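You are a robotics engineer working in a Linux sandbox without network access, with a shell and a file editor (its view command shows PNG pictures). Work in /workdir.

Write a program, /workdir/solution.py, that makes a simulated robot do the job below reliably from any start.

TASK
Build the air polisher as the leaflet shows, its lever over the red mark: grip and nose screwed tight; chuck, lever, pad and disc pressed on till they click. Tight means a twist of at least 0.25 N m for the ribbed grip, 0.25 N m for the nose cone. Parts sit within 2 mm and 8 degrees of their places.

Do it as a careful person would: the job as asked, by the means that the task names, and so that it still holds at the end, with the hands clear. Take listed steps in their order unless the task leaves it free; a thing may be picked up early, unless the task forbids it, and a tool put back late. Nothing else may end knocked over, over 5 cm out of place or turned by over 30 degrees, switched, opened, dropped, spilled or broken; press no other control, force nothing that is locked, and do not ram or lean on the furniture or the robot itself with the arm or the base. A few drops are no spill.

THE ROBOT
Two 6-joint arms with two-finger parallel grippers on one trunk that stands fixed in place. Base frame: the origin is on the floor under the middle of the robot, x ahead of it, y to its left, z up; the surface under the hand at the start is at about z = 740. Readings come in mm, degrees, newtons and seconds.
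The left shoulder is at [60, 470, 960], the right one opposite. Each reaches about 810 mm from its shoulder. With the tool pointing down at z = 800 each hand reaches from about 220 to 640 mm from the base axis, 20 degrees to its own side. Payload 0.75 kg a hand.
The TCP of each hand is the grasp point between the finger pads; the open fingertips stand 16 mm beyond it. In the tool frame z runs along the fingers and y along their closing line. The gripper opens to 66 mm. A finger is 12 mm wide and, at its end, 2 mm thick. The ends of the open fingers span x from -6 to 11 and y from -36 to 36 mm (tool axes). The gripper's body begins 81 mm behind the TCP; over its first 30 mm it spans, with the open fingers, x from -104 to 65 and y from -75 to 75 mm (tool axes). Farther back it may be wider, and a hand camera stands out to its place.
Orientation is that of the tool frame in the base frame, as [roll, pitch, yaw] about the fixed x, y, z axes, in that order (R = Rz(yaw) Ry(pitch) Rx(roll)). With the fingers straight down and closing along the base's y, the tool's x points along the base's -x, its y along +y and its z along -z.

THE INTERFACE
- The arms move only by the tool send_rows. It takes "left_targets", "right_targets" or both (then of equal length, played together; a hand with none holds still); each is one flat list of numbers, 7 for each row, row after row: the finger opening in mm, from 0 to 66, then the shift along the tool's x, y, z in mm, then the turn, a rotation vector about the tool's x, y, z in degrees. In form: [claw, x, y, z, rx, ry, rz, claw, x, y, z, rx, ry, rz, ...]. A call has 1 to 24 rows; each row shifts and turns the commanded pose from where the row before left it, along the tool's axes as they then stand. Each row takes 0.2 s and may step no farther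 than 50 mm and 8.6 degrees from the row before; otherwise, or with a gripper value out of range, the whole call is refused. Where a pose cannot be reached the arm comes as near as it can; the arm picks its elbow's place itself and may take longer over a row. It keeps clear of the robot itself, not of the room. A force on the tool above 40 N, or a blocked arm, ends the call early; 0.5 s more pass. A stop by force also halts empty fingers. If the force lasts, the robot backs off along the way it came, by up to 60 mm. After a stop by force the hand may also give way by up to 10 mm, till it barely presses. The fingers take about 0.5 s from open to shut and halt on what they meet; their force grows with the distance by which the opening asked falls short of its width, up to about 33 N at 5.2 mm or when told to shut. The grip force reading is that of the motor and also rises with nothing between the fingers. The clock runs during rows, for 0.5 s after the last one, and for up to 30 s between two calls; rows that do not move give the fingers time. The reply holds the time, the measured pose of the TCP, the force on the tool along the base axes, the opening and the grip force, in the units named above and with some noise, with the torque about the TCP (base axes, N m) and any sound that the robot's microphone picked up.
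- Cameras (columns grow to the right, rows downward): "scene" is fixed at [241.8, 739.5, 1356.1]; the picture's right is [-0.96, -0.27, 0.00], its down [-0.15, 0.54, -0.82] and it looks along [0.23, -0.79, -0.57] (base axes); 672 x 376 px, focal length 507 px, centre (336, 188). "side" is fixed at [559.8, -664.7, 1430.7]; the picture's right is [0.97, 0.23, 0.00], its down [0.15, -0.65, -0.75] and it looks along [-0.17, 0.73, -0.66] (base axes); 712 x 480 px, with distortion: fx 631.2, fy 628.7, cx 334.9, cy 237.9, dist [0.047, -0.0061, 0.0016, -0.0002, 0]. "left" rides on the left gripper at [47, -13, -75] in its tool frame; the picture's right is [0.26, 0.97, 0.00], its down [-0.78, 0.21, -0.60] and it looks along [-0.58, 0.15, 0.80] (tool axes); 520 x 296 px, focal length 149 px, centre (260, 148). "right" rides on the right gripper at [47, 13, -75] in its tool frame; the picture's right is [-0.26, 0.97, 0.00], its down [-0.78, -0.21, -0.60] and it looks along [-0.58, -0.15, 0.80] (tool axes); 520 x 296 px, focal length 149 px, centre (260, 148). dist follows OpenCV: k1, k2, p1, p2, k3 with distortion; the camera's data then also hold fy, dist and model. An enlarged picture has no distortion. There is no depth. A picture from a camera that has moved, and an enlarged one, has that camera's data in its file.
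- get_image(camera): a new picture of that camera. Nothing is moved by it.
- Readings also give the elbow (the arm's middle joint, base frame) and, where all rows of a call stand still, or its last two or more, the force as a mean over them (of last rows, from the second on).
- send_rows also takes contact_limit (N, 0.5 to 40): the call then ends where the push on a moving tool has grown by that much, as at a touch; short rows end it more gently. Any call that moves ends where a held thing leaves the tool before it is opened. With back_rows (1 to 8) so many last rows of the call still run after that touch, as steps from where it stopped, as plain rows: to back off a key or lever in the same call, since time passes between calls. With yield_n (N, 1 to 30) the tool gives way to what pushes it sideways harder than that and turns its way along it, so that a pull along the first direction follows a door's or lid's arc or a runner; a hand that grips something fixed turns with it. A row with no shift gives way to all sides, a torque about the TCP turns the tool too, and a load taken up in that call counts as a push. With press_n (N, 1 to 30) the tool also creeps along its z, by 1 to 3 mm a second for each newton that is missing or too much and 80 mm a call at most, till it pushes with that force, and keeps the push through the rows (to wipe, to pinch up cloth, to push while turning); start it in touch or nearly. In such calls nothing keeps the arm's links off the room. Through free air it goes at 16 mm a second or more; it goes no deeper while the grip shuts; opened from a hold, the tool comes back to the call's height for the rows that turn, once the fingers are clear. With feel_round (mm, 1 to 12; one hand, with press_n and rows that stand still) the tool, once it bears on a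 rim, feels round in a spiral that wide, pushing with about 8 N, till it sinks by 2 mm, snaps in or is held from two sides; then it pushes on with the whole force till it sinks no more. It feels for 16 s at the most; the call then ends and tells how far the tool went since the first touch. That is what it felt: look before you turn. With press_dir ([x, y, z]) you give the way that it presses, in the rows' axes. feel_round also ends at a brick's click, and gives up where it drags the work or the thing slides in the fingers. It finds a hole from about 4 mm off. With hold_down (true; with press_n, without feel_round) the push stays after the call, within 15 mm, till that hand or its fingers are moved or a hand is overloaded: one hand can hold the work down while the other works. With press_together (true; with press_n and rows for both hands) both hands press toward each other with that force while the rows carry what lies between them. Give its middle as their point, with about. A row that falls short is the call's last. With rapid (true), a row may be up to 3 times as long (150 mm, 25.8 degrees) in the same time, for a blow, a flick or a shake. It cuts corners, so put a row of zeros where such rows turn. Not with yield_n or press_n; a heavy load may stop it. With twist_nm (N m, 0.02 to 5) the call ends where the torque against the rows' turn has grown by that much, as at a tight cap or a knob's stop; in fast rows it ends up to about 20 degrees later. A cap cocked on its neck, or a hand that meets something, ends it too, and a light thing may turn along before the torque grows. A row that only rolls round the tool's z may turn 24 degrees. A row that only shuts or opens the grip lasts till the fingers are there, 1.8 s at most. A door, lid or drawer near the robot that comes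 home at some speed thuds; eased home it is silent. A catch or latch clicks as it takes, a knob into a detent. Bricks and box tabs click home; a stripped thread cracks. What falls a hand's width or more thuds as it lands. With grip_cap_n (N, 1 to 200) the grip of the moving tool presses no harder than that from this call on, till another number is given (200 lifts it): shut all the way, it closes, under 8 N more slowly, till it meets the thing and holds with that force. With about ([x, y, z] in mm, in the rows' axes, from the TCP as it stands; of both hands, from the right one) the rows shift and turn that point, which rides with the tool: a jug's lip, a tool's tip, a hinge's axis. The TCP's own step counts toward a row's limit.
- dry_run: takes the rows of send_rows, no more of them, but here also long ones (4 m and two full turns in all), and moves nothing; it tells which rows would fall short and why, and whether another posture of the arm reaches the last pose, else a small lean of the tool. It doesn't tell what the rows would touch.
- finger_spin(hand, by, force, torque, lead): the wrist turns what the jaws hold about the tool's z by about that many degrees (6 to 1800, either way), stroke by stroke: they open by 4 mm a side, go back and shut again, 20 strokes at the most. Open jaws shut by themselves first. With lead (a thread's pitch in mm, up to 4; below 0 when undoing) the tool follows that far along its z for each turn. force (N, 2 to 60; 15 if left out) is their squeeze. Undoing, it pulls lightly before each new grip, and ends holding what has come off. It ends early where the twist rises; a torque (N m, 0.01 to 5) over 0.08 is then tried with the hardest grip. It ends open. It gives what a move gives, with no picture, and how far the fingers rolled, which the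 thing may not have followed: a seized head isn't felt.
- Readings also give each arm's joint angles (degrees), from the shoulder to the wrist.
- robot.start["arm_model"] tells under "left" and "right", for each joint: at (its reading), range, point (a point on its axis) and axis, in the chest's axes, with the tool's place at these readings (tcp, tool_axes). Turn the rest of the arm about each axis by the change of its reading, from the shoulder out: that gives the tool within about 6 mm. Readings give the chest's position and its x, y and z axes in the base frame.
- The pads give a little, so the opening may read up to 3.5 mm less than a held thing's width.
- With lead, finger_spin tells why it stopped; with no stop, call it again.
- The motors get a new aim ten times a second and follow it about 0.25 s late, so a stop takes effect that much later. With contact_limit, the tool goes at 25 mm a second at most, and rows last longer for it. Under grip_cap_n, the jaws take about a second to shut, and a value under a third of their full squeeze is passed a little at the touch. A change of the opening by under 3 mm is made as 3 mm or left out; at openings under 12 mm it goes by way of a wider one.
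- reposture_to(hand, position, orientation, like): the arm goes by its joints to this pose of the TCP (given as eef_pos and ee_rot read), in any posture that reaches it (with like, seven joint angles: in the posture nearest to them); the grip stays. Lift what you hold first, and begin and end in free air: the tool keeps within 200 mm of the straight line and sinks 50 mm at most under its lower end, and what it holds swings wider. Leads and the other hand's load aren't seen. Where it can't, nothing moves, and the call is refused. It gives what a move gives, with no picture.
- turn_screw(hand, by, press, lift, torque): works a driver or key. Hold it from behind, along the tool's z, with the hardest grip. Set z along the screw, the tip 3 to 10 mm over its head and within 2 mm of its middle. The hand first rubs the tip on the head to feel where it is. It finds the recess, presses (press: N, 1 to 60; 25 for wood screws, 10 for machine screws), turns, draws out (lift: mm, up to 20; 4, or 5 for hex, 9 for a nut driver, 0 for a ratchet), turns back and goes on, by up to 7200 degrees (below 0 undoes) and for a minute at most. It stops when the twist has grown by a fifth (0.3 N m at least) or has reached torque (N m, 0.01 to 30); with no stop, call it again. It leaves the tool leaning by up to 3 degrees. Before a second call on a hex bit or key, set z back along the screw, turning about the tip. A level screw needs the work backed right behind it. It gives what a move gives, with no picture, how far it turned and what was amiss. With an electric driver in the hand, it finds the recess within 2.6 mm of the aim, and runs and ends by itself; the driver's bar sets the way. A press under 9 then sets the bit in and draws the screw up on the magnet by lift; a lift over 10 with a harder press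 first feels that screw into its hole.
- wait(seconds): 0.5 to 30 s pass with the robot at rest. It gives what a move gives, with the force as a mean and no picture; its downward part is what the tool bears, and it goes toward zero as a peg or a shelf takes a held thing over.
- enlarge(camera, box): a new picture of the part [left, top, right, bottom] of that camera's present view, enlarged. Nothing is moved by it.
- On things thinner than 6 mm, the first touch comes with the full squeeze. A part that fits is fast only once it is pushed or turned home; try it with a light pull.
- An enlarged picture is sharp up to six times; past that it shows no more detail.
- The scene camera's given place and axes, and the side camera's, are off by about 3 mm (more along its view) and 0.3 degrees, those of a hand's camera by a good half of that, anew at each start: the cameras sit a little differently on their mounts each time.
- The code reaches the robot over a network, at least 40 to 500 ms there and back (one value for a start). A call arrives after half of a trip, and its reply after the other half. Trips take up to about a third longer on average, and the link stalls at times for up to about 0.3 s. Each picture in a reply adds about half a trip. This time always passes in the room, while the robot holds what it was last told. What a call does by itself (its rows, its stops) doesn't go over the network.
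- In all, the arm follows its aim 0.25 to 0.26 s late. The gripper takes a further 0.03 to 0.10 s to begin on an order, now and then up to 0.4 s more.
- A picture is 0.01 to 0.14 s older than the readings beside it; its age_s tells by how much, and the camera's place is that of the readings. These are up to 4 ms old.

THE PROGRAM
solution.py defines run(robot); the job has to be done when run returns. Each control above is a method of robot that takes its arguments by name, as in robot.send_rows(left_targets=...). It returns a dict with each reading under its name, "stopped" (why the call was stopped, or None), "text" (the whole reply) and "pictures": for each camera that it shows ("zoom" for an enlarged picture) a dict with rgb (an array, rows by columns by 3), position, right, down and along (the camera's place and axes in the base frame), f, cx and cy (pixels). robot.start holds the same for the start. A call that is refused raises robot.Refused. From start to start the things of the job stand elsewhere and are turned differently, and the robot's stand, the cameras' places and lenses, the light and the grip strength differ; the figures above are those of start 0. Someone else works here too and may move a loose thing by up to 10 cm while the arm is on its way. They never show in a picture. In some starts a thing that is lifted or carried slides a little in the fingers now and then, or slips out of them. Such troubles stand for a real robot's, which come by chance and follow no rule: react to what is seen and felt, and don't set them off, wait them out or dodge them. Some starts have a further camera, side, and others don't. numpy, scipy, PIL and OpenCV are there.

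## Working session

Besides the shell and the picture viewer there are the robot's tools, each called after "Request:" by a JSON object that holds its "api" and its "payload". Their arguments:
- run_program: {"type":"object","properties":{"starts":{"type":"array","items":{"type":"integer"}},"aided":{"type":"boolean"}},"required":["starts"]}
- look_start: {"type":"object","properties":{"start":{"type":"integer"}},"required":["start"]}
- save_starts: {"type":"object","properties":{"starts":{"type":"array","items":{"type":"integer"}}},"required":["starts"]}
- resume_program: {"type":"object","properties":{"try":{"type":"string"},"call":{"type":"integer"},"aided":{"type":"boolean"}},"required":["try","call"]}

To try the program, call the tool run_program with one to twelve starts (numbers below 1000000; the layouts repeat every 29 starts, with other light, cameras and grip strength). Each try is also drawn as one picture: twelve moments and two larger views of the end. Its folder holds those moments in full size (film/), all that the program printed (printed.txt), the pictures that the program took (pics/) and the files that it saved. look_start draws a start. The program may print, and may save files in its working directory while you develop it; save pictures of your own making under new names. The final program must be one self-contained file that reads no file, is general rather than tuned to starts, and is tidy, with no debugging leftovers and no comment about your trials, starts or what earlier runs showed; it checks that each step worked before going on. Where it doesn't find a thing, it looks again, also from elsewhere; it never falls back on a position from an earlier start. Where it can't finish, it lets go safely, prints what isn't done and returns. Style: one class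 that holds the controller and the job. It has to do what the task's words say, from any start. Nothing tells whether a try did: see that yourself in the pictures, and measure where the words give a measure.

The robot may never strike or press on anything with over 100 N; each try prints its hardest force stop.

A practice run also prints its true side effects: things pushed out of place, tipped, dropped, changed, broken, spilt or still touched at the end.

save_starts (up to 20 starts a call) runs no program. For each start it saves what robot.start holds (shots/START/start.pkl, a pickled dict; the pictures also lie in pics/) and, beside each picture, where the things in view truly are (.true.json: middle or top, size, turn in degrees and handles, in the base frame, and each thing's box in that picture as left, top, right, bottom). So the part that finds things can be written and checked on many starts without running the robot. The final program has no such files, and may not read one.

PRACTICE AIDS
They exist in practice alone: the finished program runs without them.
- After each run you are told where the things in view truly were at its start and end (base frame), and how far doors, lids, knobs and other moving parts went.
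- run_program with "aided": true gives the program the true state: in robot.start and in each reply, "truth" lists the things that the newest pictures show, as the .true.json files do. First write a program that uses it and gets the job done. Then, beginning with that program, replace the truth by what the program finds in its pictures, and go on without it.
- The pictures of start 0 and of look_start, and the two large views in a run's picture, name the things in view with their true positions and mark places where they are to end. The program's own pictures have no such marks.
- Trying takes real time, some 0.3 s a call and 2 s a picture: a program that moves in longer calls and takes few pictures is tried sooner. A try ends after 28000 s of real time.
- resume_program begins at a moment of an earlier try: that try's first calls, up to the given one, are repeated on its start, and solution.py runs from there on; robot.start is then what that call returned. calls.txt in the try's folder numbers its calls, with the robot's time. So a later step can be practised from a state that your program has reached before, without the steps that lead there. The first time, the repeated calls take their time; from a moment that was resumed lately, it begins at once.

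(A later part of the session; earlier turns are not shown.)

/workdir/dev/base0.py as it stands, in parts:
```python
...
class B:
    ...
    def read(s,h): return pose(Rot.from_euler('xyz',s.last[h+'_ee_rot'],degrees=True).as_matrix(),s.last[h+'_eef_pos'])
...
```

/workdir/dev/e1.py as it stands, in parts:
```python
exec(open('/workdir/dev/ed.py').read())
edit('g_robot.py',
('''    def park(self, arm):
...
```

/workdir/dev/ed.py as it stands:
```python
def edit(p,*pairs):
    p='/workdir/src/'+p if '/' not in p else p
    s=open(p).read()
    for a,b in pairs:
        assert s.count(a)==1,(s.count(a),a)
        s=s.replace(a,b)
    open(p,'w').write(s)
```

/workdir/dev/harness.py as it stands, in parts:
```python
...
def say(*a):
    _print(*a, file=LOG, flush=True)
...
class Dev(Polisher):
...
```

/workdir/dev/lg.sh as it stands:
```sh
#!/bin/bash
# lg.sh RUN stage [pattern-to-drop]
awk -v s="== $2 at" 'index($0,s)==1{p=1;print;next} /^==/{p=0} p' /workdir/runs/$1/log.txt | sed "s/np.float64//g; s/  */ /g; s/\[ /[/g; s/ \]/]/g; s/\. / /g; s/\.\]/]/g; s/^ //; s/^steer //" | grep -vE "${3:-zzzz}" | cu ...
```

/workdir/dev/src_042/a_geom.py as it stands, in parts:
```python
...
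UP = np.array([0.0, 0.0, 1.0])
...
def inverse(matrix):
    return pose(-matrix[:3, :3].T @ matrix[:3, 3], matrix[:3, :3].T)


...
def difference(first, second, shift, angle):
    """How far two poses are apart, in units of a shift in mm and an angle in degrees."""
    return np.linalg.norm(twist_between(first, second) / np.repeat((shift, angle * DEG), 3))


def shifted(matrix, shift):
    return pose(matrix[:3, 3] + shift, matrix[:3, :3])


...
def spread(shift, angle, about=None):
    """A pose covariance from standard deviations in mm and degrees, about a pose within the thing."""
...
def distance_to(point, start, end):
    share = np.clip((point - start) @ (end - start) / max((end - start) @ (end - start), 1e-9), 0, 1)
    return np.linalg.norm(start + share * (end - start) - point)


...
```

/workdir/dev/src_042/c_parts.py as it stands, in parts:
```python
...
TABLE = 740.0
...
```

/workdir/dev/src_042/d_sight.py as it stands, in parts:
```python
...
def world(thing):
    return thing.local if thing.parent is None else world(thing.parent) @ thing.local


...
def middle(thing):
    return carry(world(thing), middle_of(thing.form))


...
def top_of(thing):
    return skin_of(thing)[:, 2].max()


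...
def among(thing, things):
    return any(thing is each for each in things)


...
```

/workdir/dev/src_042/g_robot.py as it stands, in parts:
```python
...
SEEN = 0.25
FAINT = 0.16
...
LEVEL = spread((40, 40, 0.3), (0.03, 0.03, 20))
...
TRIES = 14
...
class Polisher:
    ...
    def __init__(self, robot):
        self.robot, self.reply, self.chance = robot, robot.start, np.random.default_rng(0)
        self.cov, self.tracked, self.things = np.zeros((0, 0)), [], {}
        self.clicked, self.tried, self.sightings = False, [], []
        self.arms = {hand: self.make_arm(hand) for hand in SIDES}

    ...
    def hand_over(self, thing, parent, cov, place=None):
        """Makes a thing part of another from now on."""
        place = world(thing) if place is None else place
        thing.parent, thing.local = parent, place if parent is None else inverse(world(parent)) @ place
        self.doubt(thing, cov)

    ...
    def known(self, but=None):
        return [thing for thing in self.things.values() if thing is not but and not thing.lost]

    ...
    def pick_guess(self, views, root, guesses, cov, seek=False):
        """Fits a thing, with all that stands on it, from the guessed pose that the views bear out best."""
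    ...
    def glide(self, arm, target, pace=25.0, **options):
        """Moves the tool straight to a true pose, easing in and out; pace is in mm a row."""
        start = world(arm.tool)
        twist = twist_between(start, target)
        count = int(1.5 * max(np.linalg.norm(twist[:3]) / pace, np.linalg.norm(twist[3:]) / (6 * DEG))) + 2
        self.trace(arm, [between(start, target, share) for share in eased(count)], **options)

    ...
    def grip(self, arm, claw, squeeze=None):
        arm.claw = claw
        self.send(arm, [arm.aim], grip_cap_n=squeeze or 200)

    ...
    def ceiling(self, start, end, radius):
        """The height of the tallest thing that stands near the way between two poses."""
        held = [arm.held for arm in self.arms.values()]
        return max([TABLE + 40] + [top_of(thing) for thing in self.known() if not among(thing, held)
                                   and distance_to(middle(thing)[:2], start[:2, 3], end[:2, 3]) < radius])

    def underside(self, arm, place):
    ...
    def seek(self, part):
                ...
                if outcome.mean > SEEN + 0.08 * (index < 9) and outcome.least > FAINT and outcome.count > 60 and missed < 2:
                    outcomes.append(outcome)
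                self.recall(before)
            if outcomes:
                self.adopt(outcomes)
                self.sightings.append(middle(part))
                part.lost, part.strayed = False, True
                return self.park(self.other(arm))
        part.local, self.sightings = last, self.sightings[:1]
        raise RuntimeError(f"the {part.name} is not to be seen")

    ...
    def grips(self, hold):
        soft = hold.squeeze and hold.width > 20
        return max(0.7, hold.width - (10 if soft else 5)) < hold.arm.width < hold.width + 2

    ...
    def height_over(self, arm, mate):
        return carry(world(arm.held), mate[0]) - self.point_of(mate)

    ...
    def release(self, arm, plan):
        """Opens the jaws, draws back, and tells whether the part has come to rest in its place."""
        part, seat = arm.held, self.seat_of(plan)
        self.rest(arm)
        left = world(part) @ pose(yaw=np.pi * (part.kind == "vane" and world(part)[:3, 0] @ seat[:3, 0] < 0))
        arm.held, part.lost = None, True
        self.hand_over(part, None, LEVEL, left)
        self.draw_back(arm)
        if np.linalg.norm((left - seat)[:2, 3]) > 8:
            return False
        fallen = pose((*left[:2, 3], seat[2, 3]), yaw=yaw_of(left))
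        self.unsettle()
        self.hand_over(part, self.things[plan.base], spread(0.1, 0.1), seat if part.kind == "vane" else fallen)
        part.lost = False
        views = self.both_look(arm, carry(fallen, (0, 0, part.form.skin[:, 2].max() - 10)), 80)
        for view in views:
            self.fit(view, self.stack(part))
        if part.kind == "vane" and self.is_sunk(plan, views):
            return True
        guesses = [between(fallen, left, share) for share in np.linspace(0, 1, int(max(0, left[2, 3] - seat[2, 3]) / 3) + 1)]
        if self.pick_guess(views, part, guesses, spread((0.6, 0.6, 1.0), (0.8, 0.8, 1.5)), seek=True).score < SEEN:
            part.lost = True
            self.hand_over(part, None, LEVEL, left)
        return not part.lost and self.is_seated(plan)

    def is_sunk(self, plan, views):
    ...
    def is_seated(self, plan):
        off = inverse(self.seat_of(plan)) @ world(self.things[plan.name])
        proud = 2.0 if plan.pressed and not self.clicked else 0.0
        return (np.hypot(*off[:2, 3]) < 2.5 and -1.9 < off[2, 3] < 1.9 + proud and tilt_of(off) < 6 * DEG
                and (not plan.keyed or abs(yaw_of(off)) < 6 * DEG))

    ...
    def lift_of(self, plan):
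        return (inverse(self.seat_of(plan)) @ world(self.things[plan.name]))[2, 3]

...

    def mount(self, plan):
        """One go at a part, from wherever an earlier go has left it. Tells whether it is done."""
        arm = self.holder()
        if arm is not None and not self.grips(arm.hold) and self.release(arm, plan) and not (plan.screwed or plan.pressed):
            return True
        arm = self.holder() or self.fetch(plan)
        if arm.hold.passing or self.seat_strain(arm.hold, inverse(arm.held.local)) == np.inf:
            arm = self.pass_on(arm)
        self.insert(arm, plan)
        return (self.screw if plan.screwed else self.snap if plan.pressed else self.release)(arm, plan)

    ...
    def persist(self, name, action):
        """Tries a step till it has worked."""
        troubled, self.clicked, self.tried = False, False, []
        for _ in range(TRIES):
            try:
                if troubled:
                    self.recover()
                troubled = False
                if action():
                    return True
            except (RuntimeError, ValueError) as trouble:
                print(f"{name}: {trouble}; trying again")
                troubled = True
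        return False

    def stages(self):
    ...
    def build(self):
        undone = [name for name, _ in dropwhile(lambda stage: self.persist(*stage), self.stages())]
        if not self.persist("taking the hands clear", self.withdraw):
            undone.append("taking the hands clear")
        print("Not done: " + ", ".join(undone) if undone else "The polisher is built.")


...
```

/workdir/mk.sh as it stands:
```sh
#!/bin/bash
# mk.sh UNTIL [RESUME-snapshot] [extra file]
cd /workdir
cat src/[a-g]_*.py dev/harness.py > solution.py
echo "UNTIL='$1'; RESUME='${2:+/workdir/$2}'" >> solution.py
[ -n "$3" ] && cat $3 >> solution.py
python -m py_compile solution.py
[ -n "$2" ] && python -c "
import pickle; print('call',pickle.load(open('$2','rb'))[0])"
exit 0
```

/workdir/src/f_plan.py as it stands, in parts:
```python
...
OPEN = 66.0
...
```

```bash
cd /workdir && cat > /tmp/e.py <<'EOF'
exec(open('dev/ed.py').read())
edit('g_robot.py',
('''        """The height of the tallest thing that stands near the way between two poses."""
        held = [arm.held for arm in self.arms.values()]
        return max([TABLE + 40] + [top_of(thing) for thing in self.known() if not among(thing, held)
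                                   and distance_to(middle(thing)[:2], start[:2, 3], end[:2, 3]) < radius])
''','''        """The height of the tallest thing near the way between two poses. A part lost over the assembly may be perched on it."""
        held = [arm.held for arm in self.arms.values()]
        perched = [thing for thing in self.things.values()
                   if thing.lost and np.linalg.norm((middle(thing) - middle(self.things["fixture"]))[:2]) < 45]
        return max([TABLE + 40] + [top_of(thing) for thing in self.known() + perched if not among(thing, held)
                                   and distance_to(middle(thing)[:2], start[:2, 3], end[:2, 3]) < radius])
'''),
('''        if self.pick_guess(views, part, guesses, spread((0.6, 0.6, 1.0), (0.8, 0.8, 1.5)), seek=True).score < SEEN:
            part.lost = True
            self.hand_over(part, None, LEVEL, left)
        return not part.lost and self.is_seated(plan)
''','''        outcome = self.pick_guess(views, part, guesses, spread((0.6, 0.6, 1.0), (0.8, 0.8, 1.5)), seek=True)
        seated = outcome.score >= SEEN and self.is_seated(plan)
        if not seated and (outcome.score < SEEN or outcome.least < FAINT):
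            part.lost = True
            self.hand_over(part, None, LEVEL, left)
        return seated
'''),
('''        part.local, self.sightings = last, self.sightings[:1]
''','''        part.local, self.sightings, self.patience = last, self.sightings[:1], self.patience - 3
'''),
('''        self.clicked, self.tried, self.sightings = False, [], []
''','''        self.clicked, self.tried, self.sightings, self.patience = False, [], [], TRIES
'''),
('''        troubled, self.clicked, self.tried = False, False, []
        for _ in range(TRIES):
            try:
''','''        troubled, self.clicked, self.tried, self.patience = False, False, [], TRIES
        while self.patience > 0:
            self.patience -= 1
            try:
'''),
('''        undone = [name for name, _ in dropwhile(lambda stage: self.persist(*stage), self.stages())]
''','''        undone = []
        for name, action in self.stages():
            if undone or not self.persist(name, action):
                undone.append(name)
'''))
EOF
python /tmp/e.py; grep -n "dropwhile" src/*.py; sed -n 1,32p src/a_geom.py; cat dev/lint.py
```

```text
src/a_geom.py:8:from itertools import cycle, dropwhile, product
"""Builds the air polisher with two soft arms.

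Every part has an edge model. The models are fitted to the camera pictures, which gives the true
places of hands and parts; the arms are then steered by those places, not by their own readings.
Units are mm, N and radians, unless a name or a comment says degrees.
"""
from functools import partial
from itertools import cycle, dropwhile, product
from types import SimpleNamespace

import cv2
import numpy as np
from scipy.spatial import ConvexHull, cKDTree
from scipy.spatial.transform import Rotation

DEG = np.pi / 180
UP = np.array([0.0, 0.0, 1.0])


# ---------------------------------------------------------------- poses

def turn(vector):
    return cv2.Rodrigues(np.asarray(vector, float))[0]


def turn_of(matrix):
    return Rotation.from_matrix(matrix[:3, :3]).as_rotvec()


def square(axes):
    """The rotation nearest to rounded axes."""
    left, _, right = np.linalg.svd(np.asarray(axes, float))
import ast,builtins,sys,symtable,glob,re
src=''.join(open(f).read() for f in sorted(glob.glob('/workdir/src/[a-g]_*.py')))
top=symtable.symtable(src,'s','exec'); G={s.get_name() for s in top.get_symbols() if s.is_assigned() or s.is_imported() or s.is_namespace()}|set(dir(builtins))
def walk(t):
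    for s in t.get_symbols():
        if s.is_global() and s.is_referenced() and s.get_name() not in G: print('undefined',t.get_name(),s.get_name())
        if t.get_type()=='function' and s.is_local() and s.is_assigned() and not s.is_referenced() and not s.get_name().startswith('_') and not any(s.get_name() in [x.get_name() for x in c.get_symbols()] for c in t.get_children()): print('unused',t.get_name(),s.get_name())
    for c in t.get_children(): walk(c)
walk(top)
tree=ast.parse(src); cls=[n for n in tree.body if isinstance(n,ast.ClassDef)][0]; M={n.name for n in cls.body if isinstance(n,ast.FunctionDef)}
used=set(re.findall(r'self\.(\w+)',src)); print('attrs',used-M); print('unused methods',M-used)
print('unused globals',[g for g in G-set(dir(builtins)) if len(re.findall(r'\b'+g+r'\b',src))<2]); print('max line',max(map(len,src.split('\n'))),'lines',src.count('\n'))
```

```bash
cd /workdir && sed -i 's/from itertools import cycle, dropwhile, product/from itertools import cycle, product/' src/a_geom.py && python dev/lint.py && ./mk.sh grip runs/042_start42/snap_spacer.pkl && sed -n 828,856p runs/042_start42/calls.txt | cut -c1-110
```

```text
unused lathe z
unused shape k
unused hidden_by floor
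unused lengthwise_holds length
unused ceiling held
unused meeting shut
unused meeting cost
unused meeting gap
unused meeting turned
unused drag turns
unused is_sunk reds
unused swing start
unused wind centre
unused see_rotor centre
unused see_rotor yaw
unused push_vanes_in views
attrs {'arms', 'cov', 'reply', 'robot', 'sightings', 'patience', 'tried', 'things', 'tracked', 'clicked', 'chance'}
unused methods {'__init__', 'build'}
unused globals []
max line 146 lines 2225
call 832
828 1328.3 s send_rows
829 1331.0 s send_rows
830 1332.1 s send_rows
831 1332.3 s enlarge
832 1332.6 s enlarge
833 1338.3 s send_rows
834 1338.5 s enlarge
835 1340.8 s send_rows
836 1341.0 s enlarge
837 1343.0 s send_rows
838 1344.5 s send_rows
839 1346.2 s send_rows
840 1347.6 s send_rows
841 1348.5 s send_rows
842 1350.2 s send_rows
843 1353.0 s send_rows
844 1354.5 s send_rows
845 1358.1 s send_rows
846 1361.0 s send_rows
847 1365.8 s send_rows
848 1366.0 s enlarge
849 1366.3 s enlarge
850 1369.2 s send_rows
851 1370.2 s send_rows
852 1371.3 s send_rows
853 1372.2 s send_rows
854 1373.9 s send_rows
855 1376.6 s send_rows
856 1377.9 s send_rows
```

Request:
{"api": "resume_program", "payload": {"try": "042_start42", "call": 832}}

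```text
start 42: the program ran to its end; ended at 3224 s after 990 calls; force stops 0; side effects: none; picture: runs/043_start42/film.png
truly, at the start (base frame, mm): tail head middle [365.0, -117.0, 771.0], turned -103.0 degrees; exhaust ring middle [329.0, -252.0, 760.0], turned -103.0 degrees; locating pin middle [519.0, 107.0, 779.0], turned -89.0 degrees; ball bearing middle [364.0, 162.0, 762.0], turned -89.0 degrees; end plate middle [365.0, 236.0, 760.0], turned -89.0 degrees; ball bearing middle [418.0, 163.0, 762.0], turned -89.0 degrees; end plate middle [439.0, 237.0, 760.0], turned -89.0 degrees; motor cylinder middle [515.0, 239.0, 776.0], turned -89.0 degrees; rotor middle [514.0, 165.0, 796.0], turned -89.0 degrees; vane middle [365.0, 104.0, 765.0], turned -89.0 degrees; vane middle [401.0, 104.0, 765.0], turned -89.0 degrees; vane middle [437.0, 105.0, 765.0], turned -89.0 degrees; vane middle [473.0, 106.0, 765.0], turned -89.0 degrees; shaft spacer middle [464.0, 164.0, 764.0], turned -89.0 degrees; ribbed grip middle [478.0, -282.0, 794.0], turned -103.0 degrees; nose cone middle [437.0, -175.0, 771.0], turned -103.0 degrees
truly, at the end (base frame, mm): tail head middle [488.0, 0.0, 776.0], turned -91.0 degrees; exhaust ring middle [495.0, 0.0, 791.0], turned -43.0 degrees; locating pin middle [515.0, 0.0, 824.0], turned -113.0 degrees; ball bearing middle [495.0, 0.0, 805.0], turned -73.0 degrees; end plate middle [495.0, 0.0, 807.0], turned -90.0 degrees; ball bearing middle [496.0, 0.0, 857.0], turned -88.0 degrees; end plate middle [496.0, 0.0, 855.0], turned -90.0 degrees; motor cylinder middle [496.0, 0.0, 831.0], turned -90.0 degrees; rotor middle [495.0, -1.0, 851.0], turned -91.0 degrees; vane middle [484.0, 0.0, 831.0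], turned 4.0 degrees; vane middle [495.0, -11.0, 831.0], turned 94.0 degrees; vane middle [506.0, -1.0, 831.0], turned -176.0 degrees; vane middle [495.0, 11.0, 831.0], turned -86.0 degrees; shaft spacer middle [496.0, -1.0, 871.0], turned -97.0 degrees; ribbed grip middle [495.0, 0.0, 837.0], turned -81.0 degrees; nose cone middle [437.0, -175.0, 771.0], turned -103.0 degrees
GAVE UP grip
done ['spacer'] calls 1822 real 2175
```

```bash
cd /workdir && dev/lg.sh 043_start42 grip '^#[0-9]+ [lr] |^settle|^fit|^refit left' 190 | head -70; grep -E "^!!|FOUND|SEEK" runs/043_start42/log.txt
```

```text
== grip at call 832, time 1332, real 0
hold right cost 1.2 lean 25 az 40 world-lean 25 at [0 0 65] spot [2.5 0 7] room 20 1s
travel #833 r [480 -281 875] off [-0 2 -0] q [23 15 111 4 30 -8]
refit grip #834R n=218 0.45 
refit grip #836R n=348 0.47 
grip #843 r 0.0 55.6
travel #846 l [404 102 949] off [0 -0 0] q [48 15 96 -3 41 2]
travel #848 r [496 2 996] off [1 -3 -0] q [47 48 30 -1 78 1]
refit pin+14 #849R n=172 0.29 ('kept0', [23, 16]) 
refit pin+14 #850L n=280 0.26 ('WIDE', [16, 20]) 
refit grip #849R n=269 0.03 #850L n=97 0.36 ('WIDE', [-39, -39, -25, -25]) 
SLID [14.1 0.09 2.89] [-0.26 21.82 0.11]
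!! grip: the grip has turned in the jaws; trying again
#851 stopped in row 1 (right hand): the held thing left the tool; the commanded pose is now the measured one
!! grip: stopped in row 1 (right hand): the held thing left the tool; the commanded pose is now the measured one; trying again
grip #855 r 16.0 16.1
grip #857 r 66.0 65.8
SEEK grip [482 -15 959]
travel #858 l [300 210 980] off [-8 -1 2] q [61 -9 119 -27 57 62]
travel #861 r [424 -77 1036] off [-1 -1 -1] q [47 16 77 -1 59 -0]
travel #862 l [330 159 923] off [-0 -0 2] q [50 1 121 -3 30 2]
guess grip #865R n=277 0.00 #866L n=60 0.56 0 [-16] at [570 -77 788] tilt 32 yaw -48
guess grip #865R n=279 0.00 #866L n=58 0.59 0 [-16] at [571 -78 790] tilt 26 yaw -48
guess grip #866L n=58 0.58 #865R n=282 0.00 0 [-17] at [571 -78 791] tilt 24 yaw -48
guess grip #865R n=275 0.00 #866L n=75 0.47 0 [-17] at [570 -77 802] tilt 41 yaw -48
guess grip #867R n=288 0.01 #868L n=74 0.46 0 [-18] at [581 -89 782] tilt 3 yaw 84
guess grip #867R n=288 0.01 #868L n=71 0.49 0 [-16] at [581 -89 783] tilt 3 yaw 84
guess grip #868L n=101 0.33 #867R n=301 0.01 0 [-24] at [586 -95 795] tilt 13 yaw 83
guess grip #867R n=293 0.00 #868L n=118 0.41 0 [-13] at [585 -94 798] tilt 0 yaw 86
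guess grip #869R n=289 0.01 #870L n=75 0.45 0 [-19] at [580 -89 782] tilt 2 yaw 108
guess grip #869R n=288 0.01 #870L n=74 0.47 0 [-17] at [581 -89 783] tilt 3 yaw 108
guess grip #870L n=74 0.47 #869R n=288 0.00 0 [-19] at [581 -90 784] tilt 6 yaw 111
guess grip #869R n=287 0.00 #870L n=76 0.46 0 [-18] at [582 -90 784] tilt 7 yaw 111
guess grip #871R n=276 0.01 #872L n=45 0.65 0 [-17] at [559 -65 787] tilt 30 yaw -48
guess grip #871R n=277 0.01 #872L n=42 0.69 0 [-17] at [559 -65 787] tilt 30 yaw -48
guess grip #872L n=45 0.64 #871R n=277 0.00 0 [-18] at [559 -66 788] tilt 31 yaw -48
guess grip #871R n=276 0.00 #872L n=45 0.65 0 [-17] at [559 -66 788] tilt 32 yaw -48
guess grip #873R n=256 0.00 #874L n=174 0.17 0 [-33] at [527 -114 787] tilt 30 yaw -48
guess grip #873R n=256 0.00 #874L n=174 0.17 0 [-33] at [527 -114 787] tilt 30 yaw -48
guess grip #875R n=209 0.44 #876L n=199 0.01 0 [32] at [557 57 763] tilt 90 yaw 126
guess grip #875R n=210 0.46 #876L n=214 0.00 0 [34] at [554 55 763] tilt 90 yaw 125
guess grip #876L n=203 0.01 #875R n=199 0.49 0 [39] at [554 55 757] tilt 90 yaw 125
guess grip #875R n=201 0.49 #876L n=168 0.00 0 [43] at [559 58 754] tilt 90 yaw 125
guess grip #877R n=198 0.47 #878L n=240 0.00 0 [29] at [547 49 765] tilt 90 yaw -54
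guess grip #877R n=198 0.47 #878L n=234 0.00 0 [29] at [548 51 764] tilt 90 yaw -55
guess grip #878L n=223 0.01 #877R n=199 0.47 0 [31] at [552 53 763] tilt 90 yaw -55
guess grip #877R n=190 0.48 #878L n=208 0.01 0 [32] at [553 54 758] tilt 90 yaw -55
guess grip #879R n=164 0.03 #880L n=111 0.02 3 [-35, -34, -34, -34, -35] at [482 -15 807] tilt 22 yaw 6
guess grip #879R n=164 0.03 #880L n=111 0.02 3 [-35, -34, -34, -34, -35] at [482 -15 807] tilt 22 yaw 6
guess grip #881R n=164 0.03 #882L n=122 0.07 0 [-29, -41, -39, -49, -47] at [482 -15 823] tilt 22 yaw 6
guess grip #881R n=164 0.03 #882L n=122 0.07 0 [-29, -41, -39, -49, -47] at [482 -15 823] tilt 22 yaw 6
guess grip #883R n=201 0.03 #884L n=178 0.00 0 [-49, -55, -56, -56, -59] at [482 -15 863] tilt 22 yaw 6
guess grip #883R n=201 0.03 #884L n=178 0.00 0 [-49, -55, -56, -56, -59] at [482 -15 863] tilt 22 yaw 6
guess grip #885R n=211 0.00 #886L n=168 0.00 4 [-58, -58, -61, -63, -56] at [482 -15 935] tilt 22 yaw 6
guess grip #885R n=211 0.00 #886L n=168 0.00 4 [-58, -58, -61, -63, -56] at [482 -15 935] tilt 22 yaw 6
guess grip #887R n=231 0.00 #888L n=169 0.00 1 [-59, -59, -59] at [482 -15 951] tilt 22 yaw 6
guess grip #887R n=231 0.00 #888L n=169 0.00 1 [-59, -59, -59] at [482 -15 951] tilt 22 yaw 6
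travel #889 l [300 210 980] off [-1 0 -2] q [59 -9 119 -25 54 60]
travel #891 r [460 -109 1036] off [0 -0 -1] q [35 21 70 19 69 -46]
travel #892 l [339 148 923] off [-1 1 -0] q [50 4 118 -3 31 3]
guess grip #895R n=131 0.36 #896L n=201 0.00 0 [-2] at [514 36 803] tilt 4 yaw 49
guess grip #895R n=131 0.37 #896L n=197 0.01 0 [1] at [514 36 805] tilt 10 yaw 48
guess grip #896L n=180 0.00 #895R n=151 0.42 0 [14] at [506 21 821] tilt 7 yaw 48
guess grip #895R n=260 0.30 #896L n=172 0.01 0 [15] at [502 12 829] tilt 2 yaw 48
guess grip #897R n=132 0.35 #898L n=198 0.00 0 [-2] at [513 33 804] tilt 1 yaw -156
guess grip #897R n=132 0.37 #898L n=195 0.01 0 [1] at [514 35 805] tilt 9 yaw -157
guess grip #898L n=177 0.00 #897R n=151 0.42 0 [14] at [506 21 820] tilt 7 yaw -157
guess grip #897R n=256 0.31 #898L n=173 0.00 0 [15] at [502 13 828] tilt 2 yaw -153
guess grip #899R n=131 0.35 #900L n=199 0.00 0 [-3] at [513 34 803] tilt 0 yaw 118
guess grip #899R n=132 0.38 #900L n=195 0.01 0 [2] at [514 36 805] tilt 9 yaw 113
!! grip: the grip has turned in the jaws; trying again
!! grip: stopped in row 1 (right hand): the held thing left the tool; the commanded pose is now the measured one; trying again
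  SEEK grip [482. -15. 959.]
!! grip: the grip is not to be seen; trying again
  SEEK grip [482. -15. 959.]
!! grip: the grip is not to be seen; trying again
  SEEK grip [482. -15. 959.]
!! grip: the grip is not to be seen; trying again
!! GAVE UP grip
!! done ['spacer'] calls 1822 real 2175
```

```bash
cd /workdir && cat > /tmp/e.py <<'EOF'
exec(open('dev/ed.py').read())
edit('g_robot.py',
('''        if arm is not None and not self.grips(arm.hold) and self.release(arm, plan) and not (plan.screwed or plan.pressed):
            return True
''','''        if arm is not None and not self.grips(arm.hold) and self.after_drop(arm, plan):
            return True
'''),
('''    def mount(self, plan):
''','''    def after_drop(self, arm, plan):
        """Tells whether a part that has slipped out is done by its fall. A last fit far from the hold may be one of empty jaws."""
        if difference(inverse(arm.held.local), arm.hold.grasp, 8, 10) > 1:
            arm.held.local = inverse(arm.hold.grasp)
        return self.release(arm, plan) and not (plan.screwed or plan.pressed)

    def mount(self, plan):
'''))
EOF
python /tmp/e.py; grep -n "def difference" -A6 src/a_geom.py; cat > dev/x6.py <<'EOF'
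TRIES = 5
EOF
./mk.sh grip runs/042_start42/snap_spacer.pkl dev/x6.py
```

```text
61:def difference(first, second, shift, angle):
62-    """How far two poses are apart, in units of a shift in mm and an angle in degrees."""
63-    return np.linalg.norm(twist_between(first, second) / np.repeat((shift, angle * DEG), 3))
64-
65-
66-def shifted(matrix, shift):
67-    return pose(matrix[:3, 3] + shift, matrix[:3, :3])
call 832
```

Request:
{"api": "resume_program", "payload": {"try": "042_start42", "call": 832}}

```text
start 42: the program ran to its end; ended at 1643 s after 176 calls; force stops 0; side effects: none; picture: runs/044_start42/film.png
truly, at the start (base frame, mm): tail head middle [365.0, -117.0, 771.0], turned -103.0 degrees; exhaust ring middle [329.0, -252.0, 760.0], turned -103.0 degrees; locating pin middle [519.0, 107.0, 779.0], turned -89.0 degrees; ball bearing middle [364.0, 162.0, 762.0], turned -89.0 degrees; end plate middle [365.0, 236.0, 760.0], turned -89.0 degrees; ball bearing middle [418.0, 163.0, 762.0], turned -89.0 degrees; end plate middle [439.0, 237.0, 760.0], turned -89.0 degrees; motor cylinder middle [515.0, 239.0, 776.0], turned -89.0 degrees; rotor middle [514.0, 165.0, 796.0], turned -89.0 degrees; vane middle [365.0, 104.0, 765.0], turned -89.0 degrees; vane middle [401.0, 104.0, 765.0], turned -89.0 degrees; vane middle [437.0, 105.0, 765.0], turned -89.0 degrees; vane middle [473.0, 106.0, 765.0], turned -89.0 degrees; shaft spacer middle [464.0, 164.0, 764.0], turned -89.0 degrees; ribbed grip middle [478.0, -282.0, 794.0], turned -103.0 degrees; nose cone middle [437.0, -175.0, 771.0], turned -103.0 degrees
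truly, at the end (base frame, mm): tail head middle [488.0, 0.0, 776.0], turned -94.0 degrees; exhaust ring middle [495.0, 0.0, 791.0], turned -46.0 degrees; end plate middle [495.0, 0.0, 807.0], turned -93.0 degrees; ball bearing middle [495.0, 0.0, 857.0], turned -90.0 degrees; end plate middle [495.0, 0.0, 855.0], turned -95.0 degrees; motor cylinder middle [495.0, 0.0, 831.0], turned -94.0 degrees; rotor middle [495.0, 0.0, 851.0], turned -94.0 degrees; shaft spacer middle [495.0, -1.0, 871.0], turned -99.0 degrees; ribbed grip middle [495.0, 0.0, 833.0], turned -98.0 degrees; nose cone middle [437.0, -175.0, 771.0], turned -103.0 degrees; chuck middle [352.0, -187.0, 769.0], turned -103.0 degrees; backing pad middle [497.0, -201.0, 760.0], turned -103.0 degrees; fleece disc middle [404.0, -266.0, 770.0], turned -103.0 degrees; paddle lever middle [508.0, -137.0, 785.0], turned -103.0 degrees; motor parts board middle [441.0, 177.0, 748.0], turned -89.0 degrees; housing parts board middle [418.0, -197.0, 754.0], turned -103.0 degrees
done ['grip'] calls 1008 real 1070
```

```bash
cd /workdir && dev/lg.sh 044_start42 grip '^#[0-9]+ [lr] |^settle|^fit|^refit left|^twist' 210 | head -50
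```

```text
== grip at call 832, time 1332, real 0
hold right cost 1.2 lean 25 az 40 world-lean 25 at [0 0 65] spot [2.5 0 7] room 20 1s
travel #833 r [480 -281 875] off [0 2 -0] q [23 15 111 4 30 -7]
refit grip #834R n=217 0.45 
refit grip #836R n=350 0.46 
grip #846 r 0.0 55.6
travel #849 l [404 102 949] off [0 -1 1] q [48 15 96 -3 41 3]
travel #851 r [497 3 998] off [-1 -5 -3] q [47 49 29 -1 79 1]
refit pin+14 #852R n=181 0.40 
refit pin+14 #853L n=279 0.57 
refit grip #852R n=300 0.48 #853L n=84 0.81 
refit pin+14 #855R n=96 0.53 
refit pin+14 #856L n=136 0.48 
refit grip #855R n=216 0.45 #856L n=139 0.71 
enter upper plate
refit pin+14 #858R n=26 0.65 
refit pin+14 #859L n=138 0.48 
refit grip #858R n=179 0.52 #859L n=144 0.72 
refit pin+14 #863R n=35 0.62 
refit pin+14 #864L n=231 0.54 
refit grip #863R n=177 0.54 #864L n=141 0.73 
refit pin+14 #871R n=115 0.47 
refit pin+14 #872L n=175 0.58 
refit grip #871R n=183 0.51 #872L n=144 0.65 
refit pin+14 #879R n=77 0.51 
refit pin+14 #880L n=103 0.68 
refit grip #879R n=220 0.47 #880L n=149 0.68 
in [-0.02 0.03 -4.1]
down [0.68 0.85 10.3] [1.9, 1.9, 2.2]
travel #889 l [459 174 935] off [-0 1 4] q [29 19 93 25 52 -62]
grip #892 r 66.0 65.7
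guess grip #894R n=279 0.52 #895L n=244 0.50 2 [190, 189, 190] at [496 3 838] tilt 0 yaw -1
lift 4.6
grip #898 r 0.0 55.6
grip #901 r 66.0 65.5
grip #905 r 0.0 55.9
grip #908 r 66.0 65.8
grip #912 r 0.0 55.2
grip #915 r 66.0 66.0
lift 3.6
grip #919 r 0.0 55.9
grip #922 r 66.0 66.0
grip #924 r 0.0 55.2
grip #927 r 66.0 66.0
grip #929 r 0.0 55.9
grip #932 r 66.0 66.0
lift 2.6
grip #936 r 0.0 55.5
grip #939 r 66.0 66.0
grip #941 r 0.0 55.8
```

```bash
cd /workdir && cat > dev/x7.py <<'EOF'
TRIES = 7
_obs = Dev.observe
OFFS = [(0, -5.5, 0), (4, 0, 0), (-3, 6, 0)]
def observe(self, arm, point, span=60):
    k = getattr(self, 'ndrop', 0)
    if span > 100 and arm.held is not None and k < len(OFFS):
        self.ndrop = k + 1
        _obs(self, arm, point, span)
        mate = arm.hold.mates[0]
        gap = self.height_over(arm, mate)
        self.glide(arm, shifted(world(arm.tool), np.array(OFFS[k]) - gap * (1, 1, 0)), pace=6)
        say('  DROP at', self.height_over(arm, mate))
        self.grip(arm, OPEN); self.grip(arm, 0.0)
        _obs(self, arm, point, span)
        raise RuntimeError('dropped on purpose')
    return _obs(self, arm, point, span)
Dev.observe = observe
def screw(self, arm, plan):
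    say('  REACHED SCREW', self.lift_of(plan))
    if self.ndrop < len(OFFS):
        self.patience = 7
        self.glide(arm, shifted(world(arm.tool), UP * 100), pace=8, free=False)
        return False
    return True
Dev.screw = screw
EOF
./mk.sh grip runs/042_start42/snap_spacer.pkl dev/x7.py
```

```text
call 832
```

Request:
{"api": "resume_program", "payload": {"try": "042_start42", "call": 832}}

```text
start 42: the program ran to its end; ended at 2680 s after 673 calls; force stops 0; side effects: none; picture: runs/045_start42/film.png
truly, at the start (base frame, mm): tail head middle [365.0, -117.0, 771.0], turned -103.0 degrees; exhaust ring middle [329.0, -252.0, 760.0], turned -103.0 degrees; locating pin middle [519.0, 107.0, 779.0], turned -89.0 degrees; ball bearing middle [364.0, 162.0, 762.0], turned -89.0 degrees; end plate middle [365.0, 236.0, 760.0], turned -89.0 degrees; ball bearing middle [418.0, 163.0, 762.0], turned -89.0 degrees; end plate middle [439.0, 237.0, 760.0], turned -89.0 degrees; motor cylinder middle [515.0, 239.0, 776.0], turned -89.0 degrees; rotor middle [514.0, 165.0, 796.0], turned -89.0 degrees; vane middle [365.0, 104.0, 765.0], turned -89.0 degrees; vane middle [401.0, 104.0, 765.0], turned -89.0 degrees; vane middle [437.0, 105.0, 765.0], turned -89.0 degrees; vane middle [473.0, 106.0, 765.0], turned -89.0 degrees; shaft spacer middle [464.0, 164.0, 764.0], turned -89.0 degrees; ribbed grip middle [478.0, -282.0, 794.0], turned -103.0 degrees; nose cone middle [437.0, -175.0, 771.0], turned -103.0 degrees
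truly, at the end (base frame, mm): tail head middle [488.0, 0.0, 776.0], turned -91.0 degrees; exhaust ring middle [495.0, 0.0, 791.0], turned -43.0 degrees; end plate middle [495.0, 0.0, 807.0], turned -90.0 degrees; ball bearing middle [496.0, 0.0, 857.0], turned -87.0 degrees; end plate middle [496.0, -1.0, 855.0], turned -90.0 degrees; motor cylinder middle [496.0, 0.0, 831.0], turned -91.0 degrees; rotor middle [495.0, -1.0, 851.0], turned -91.0 degrees; shaft spacer middle [496.0, -1.0, 871.0], turned -98.0 degrees; ribbed grip middle [508.0, -12.0, 887.0], turned -85.0 degrees; nose cone middle [437.0, -175.0, 771.0], turned -103.0 degrees; chuck middle [352.0, -187.0, 769.0], turned -103.0 degrees; backing pad middle [497.0, -201.0, 760.0], turned -103.0 degrees; fleece disc middle [404.0, -266.0, 770.0], turned -103.0 degrees; paddle lever middle [508.0, -137.0, 785.0], turned -103.0 degrees; motor parts board middle [441.0, 177.0, 748.0], turned -89.0 degrees; housing parts board middle [418.0, -197.0, 754.0], turned -103.0 degrees
GAVE UP grip
done ['spacer'] calls 1505 real 1567
```

```bash
cd /workdir && dev/lg.sh 045_start42 grip '^#[0-9]+ [lr] |^settle|^fit|^refit left|^twist' 170 | awk '{ if ($1=="guess") { if ($0 ~ /at \[(49|50|51)[0-9] +-?[0-9]+ +(8[5-9]|9)[0-9]+\]/) print } else print }' | head -70
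```

```text
== grip at call 832, time 1332, real 0
hold right cost 1.2 lean 25 az 40 world-lean 25 at [0 0 65] spot [2.5 0 7] room 20 1s
travel #833 r [480 -281 875] off [-0 1 -1] q [23 15 111 4 30 -8]
refit grip #834R n=221 0.45 
refit grip #836R n=346 0.47 
grip #840 r 0.0 55.8
travel #843 l [404 102 949] off [0 -1 1] q [48 15 96 -3 41 2]
travel #845 r [497 3 998] off [-0 -4 -1] q [47 48 30 -1 78 1]
refit pin+14 #846R n=152 0.42 
refit pin+14 #847L n=277 0.58 
refit grip #846R n=291 0.50 #847L n=80 0.81 
DROP at [1.32 -5.36 66.23]
grip #849 r 66.0 65.8
grip #850 r 0.0 0.0
refit pin+14 #851R n=145 0.10 ('kept0', [-7, -13]) X
refit pin+14 #852L n=277 0.31 ('WIDE', [32, 34]) 
refit grip #851R n=134 0.01 #852L n=63 0.29 ('WIDE', [-25, -25, -17, -17]) 
SLID [-3.18 -0.02 -12.5] [0.04 7.77 -0.02]
!! grip: dropped on purpose; trying again
grip #856 r 16.0 16.1
grip #858 r 66.0 66.0
placed grip [2.51 -5.29 15.6] [0.01 2.34 7.05] False tail yaw -1.0
SEEK grip [499 -2 980]
travel #861 l [300 210 980] off [3 -0 0] q [58 -8 119 -23 54 58]
travel #864 r [436 -68 1049] off [-1 0 3] q [47 19 70 -1 64 -0]
travel #865 l [349 159 923] off [-1 1 2] q [48 3 118 -3 31 2]
guess grip #884R n=214 0.02 #885L n=209 0.27 3 [-33, -46, -4, -2, -2] at [500 -2 852] tilt 8 yaw 6
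guess grip #885L n=216 0.33 #884R n=220 0.02 0 [10] at [502 -3 867] tilt 12 yaw 6
guess grip #884R n=220 0.02 #885L n=218 0.34 0 [11] at [502 -3 867] tilt 12 yaw 6
guess grip #886R n=216 0.00 #887L n=202 0.00 0 [-61, -62, -63, -63, -63] at [499 -2 860] tilt 1 yaw 6
guess grip #886R n=216 0.00 #887L n=202 0.00 0 [-61, -62, -63, -63, -63] at [499 -2 860] tilt 1 yaw 6
guess grip #888R n=222 0.01 #889L n=207 0.00 0 [-62, -63, -64, -66, -63] at [499 -2 900] tilt 1 yaw 6
guess grip #888R n=222 0.01 #889L n=207 0.00 0 [-62, -63, -64, -66, -63] at [499 -2 900] tilt 1 yaw 6
guess grip #890R n=232 0.00 #891L n=132 0.00 3 [-55, -56, -54, -54, -55] at [499 -2 964] tilt 1 yaw 6
guess grip #890R n=232 0.00 #891L n=132 0.00 3 [-55, -56, -54, -54, -55] at [499 -2 964] tilt 1 yaw 6
guess grip #892R n=289 0.00 #893L n=162 0.00 0 [-67] at [499 -2 980] tilt 1 yaw 6
guess grip #892R n=289 0.00 #893L n=162 0.00 0 [-67] at [499 -2 980] tilt 1 yaw 6
travel #894 l [300 210 980] off [-0 -0 -0] q [59 -9 119 -25 54 61]
travel #897 r [478 -90 1049] off [-0 -1 0] q [36 27 57 18 75 -43]
travel #898 l [341 168 923] off [-0 0 -1] q [48 2 120 -3 30 3]
guess grip #917R n=221 0.01 #918L n=200 0.26 4 [-33, -48, -48, -32, -8] at [500 -1 852] tilt 1 yaw 6
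guess grip #919R n=221 0.02 #920L n=203 0.00 1 [-60, -60, -61, -63, -62] at [499 -2 868] tilt 1 yaw 6
guess grip #919R n=221 0.02 #920L n=203 0.00 1 [-60, -60, -61, -63, -62] at [499 -2 868] tilt 1 yaw 6
guess grip #921R n=233 0.01 #922L n=161 0.00 4 [-62, -62, -63, -64, -56] at [499 -2 932] tilt 1 yaw 6
guess grip #921R n=233 0.01 #922L n=161 0.00 4 [-62, -62, -63, -64, -56] at [499 -2 932] tilt 1 yaw 6
guess grip #923R n=232 0.02 #924L n=133 0.00 3 [-54, -53, -50, -49, -51] at [499 -2 964] tilt 1 yaw 6
guess grip #923R n=232 0.02 #924L n=133 0.00 3 [-54, -53, -50, -49, -51] at [499 -2 964] tilt 1 yaw 6
guess grip #925R n=292 0.01 #926L n=163 0.00 0 [-65] at [499 -2 980] tilt 1 yaw 6
guess grip #925R n=268 0.36 #926L n=260 0.00 0 [16] at [500 -3 975] tilt 22 yaw 6
guess grip #926L n=258 0.00 #925R n=265 0.45 0 [39] at [504 -4 974] tilt 24 yaw 6
guess grip #925R n=263 0.45 #926L n=257 0.00 0 [39] at [504 -3 973] tilt 24 yaw 6
travel #927 l [300 210 980] off [0 -0 -0] q [59 -9 119 -25 54 60]
travel #930 r [417 -27 1049] off [-1 1 2] q [57 29 55 -19 76 42]
travel #931 l [351 157 923] off [-1 -0 -1] q [49 4 117 -3 31 3]
guess grip #950R n=214 0.03 #951L n=224 0.30 4 [-28, -36, 0, 2, 8] at [501 -2 865] tilt 6 yaw 6
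guess grip #951L n=221 0.34 #950R n=218 0.03 0 [15] at [501 -2 868] tilt 12 yaw 6
guess grip #950R n=206 0.28 #951L n=118 0.06 0 [16] at [509 -9 885] tilt 27 yaw -8
guess grip #952R n=203 0.03 #953L n=205 0.00 1 [-55, -54, -59, -60, -60] at [499 -2 868] tilt 1 yaw 6
guess grip #952R n=203 0.03 #953L n=205 0.00 1 [-55, -54, -59, -60, -60] at [499 -2 868] tilt 1 yaw 6
guess grip #954R n=219 0.02 #955L n=206 0.00 0 [-58, -62, -63, -65, -58] at [499 -2 900] tilt 1 yaw 6
guess grip #954R n=219 0.02 #955L n=206 0.00 0 [-58, -62, -63, -65, -58] at [499 -2 900] tilt 1 yaw 6
guess grip #956R n=225 0.00 #957L n=129 0.00 2 [-55, -54, -53, -54, -54] at [499 -2 956] tilt 1 yaw 6
guess grip #956R n=225 0.00 #957L n=129 0.00 2 [-55, -54, -53, -54, -54] at [499 -2 956] tilt 1 yaw 6
guess grip #958R n=285 0.00 #959L n=162 0.00 0 [-67] at [499 -2 980] tilt 1 yaw 6
guess grip #958R n=285 0.00 #959L n=162 0.00 0 [-67] at [499 -2 980] tilt 1 yaw 6
travel #960 l [300 210 980] off [0 -1 2] q [59 -9 119 -25 54 60]
travel #962 r [293 -142 923] off [1 0 5] q [55 -1 123 -1 31 0]
travel #963 l [244 148 923] off [1 0 -1] q [62 -5 129 -4 29 3]
travel #980 r [300 -210 980] off [-1 1 -2] q [58 -9 120 -23 55 58]
travel #981 l [300 125 923] off [0 0 -1] q [65 7 114 -32 43 66]
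```

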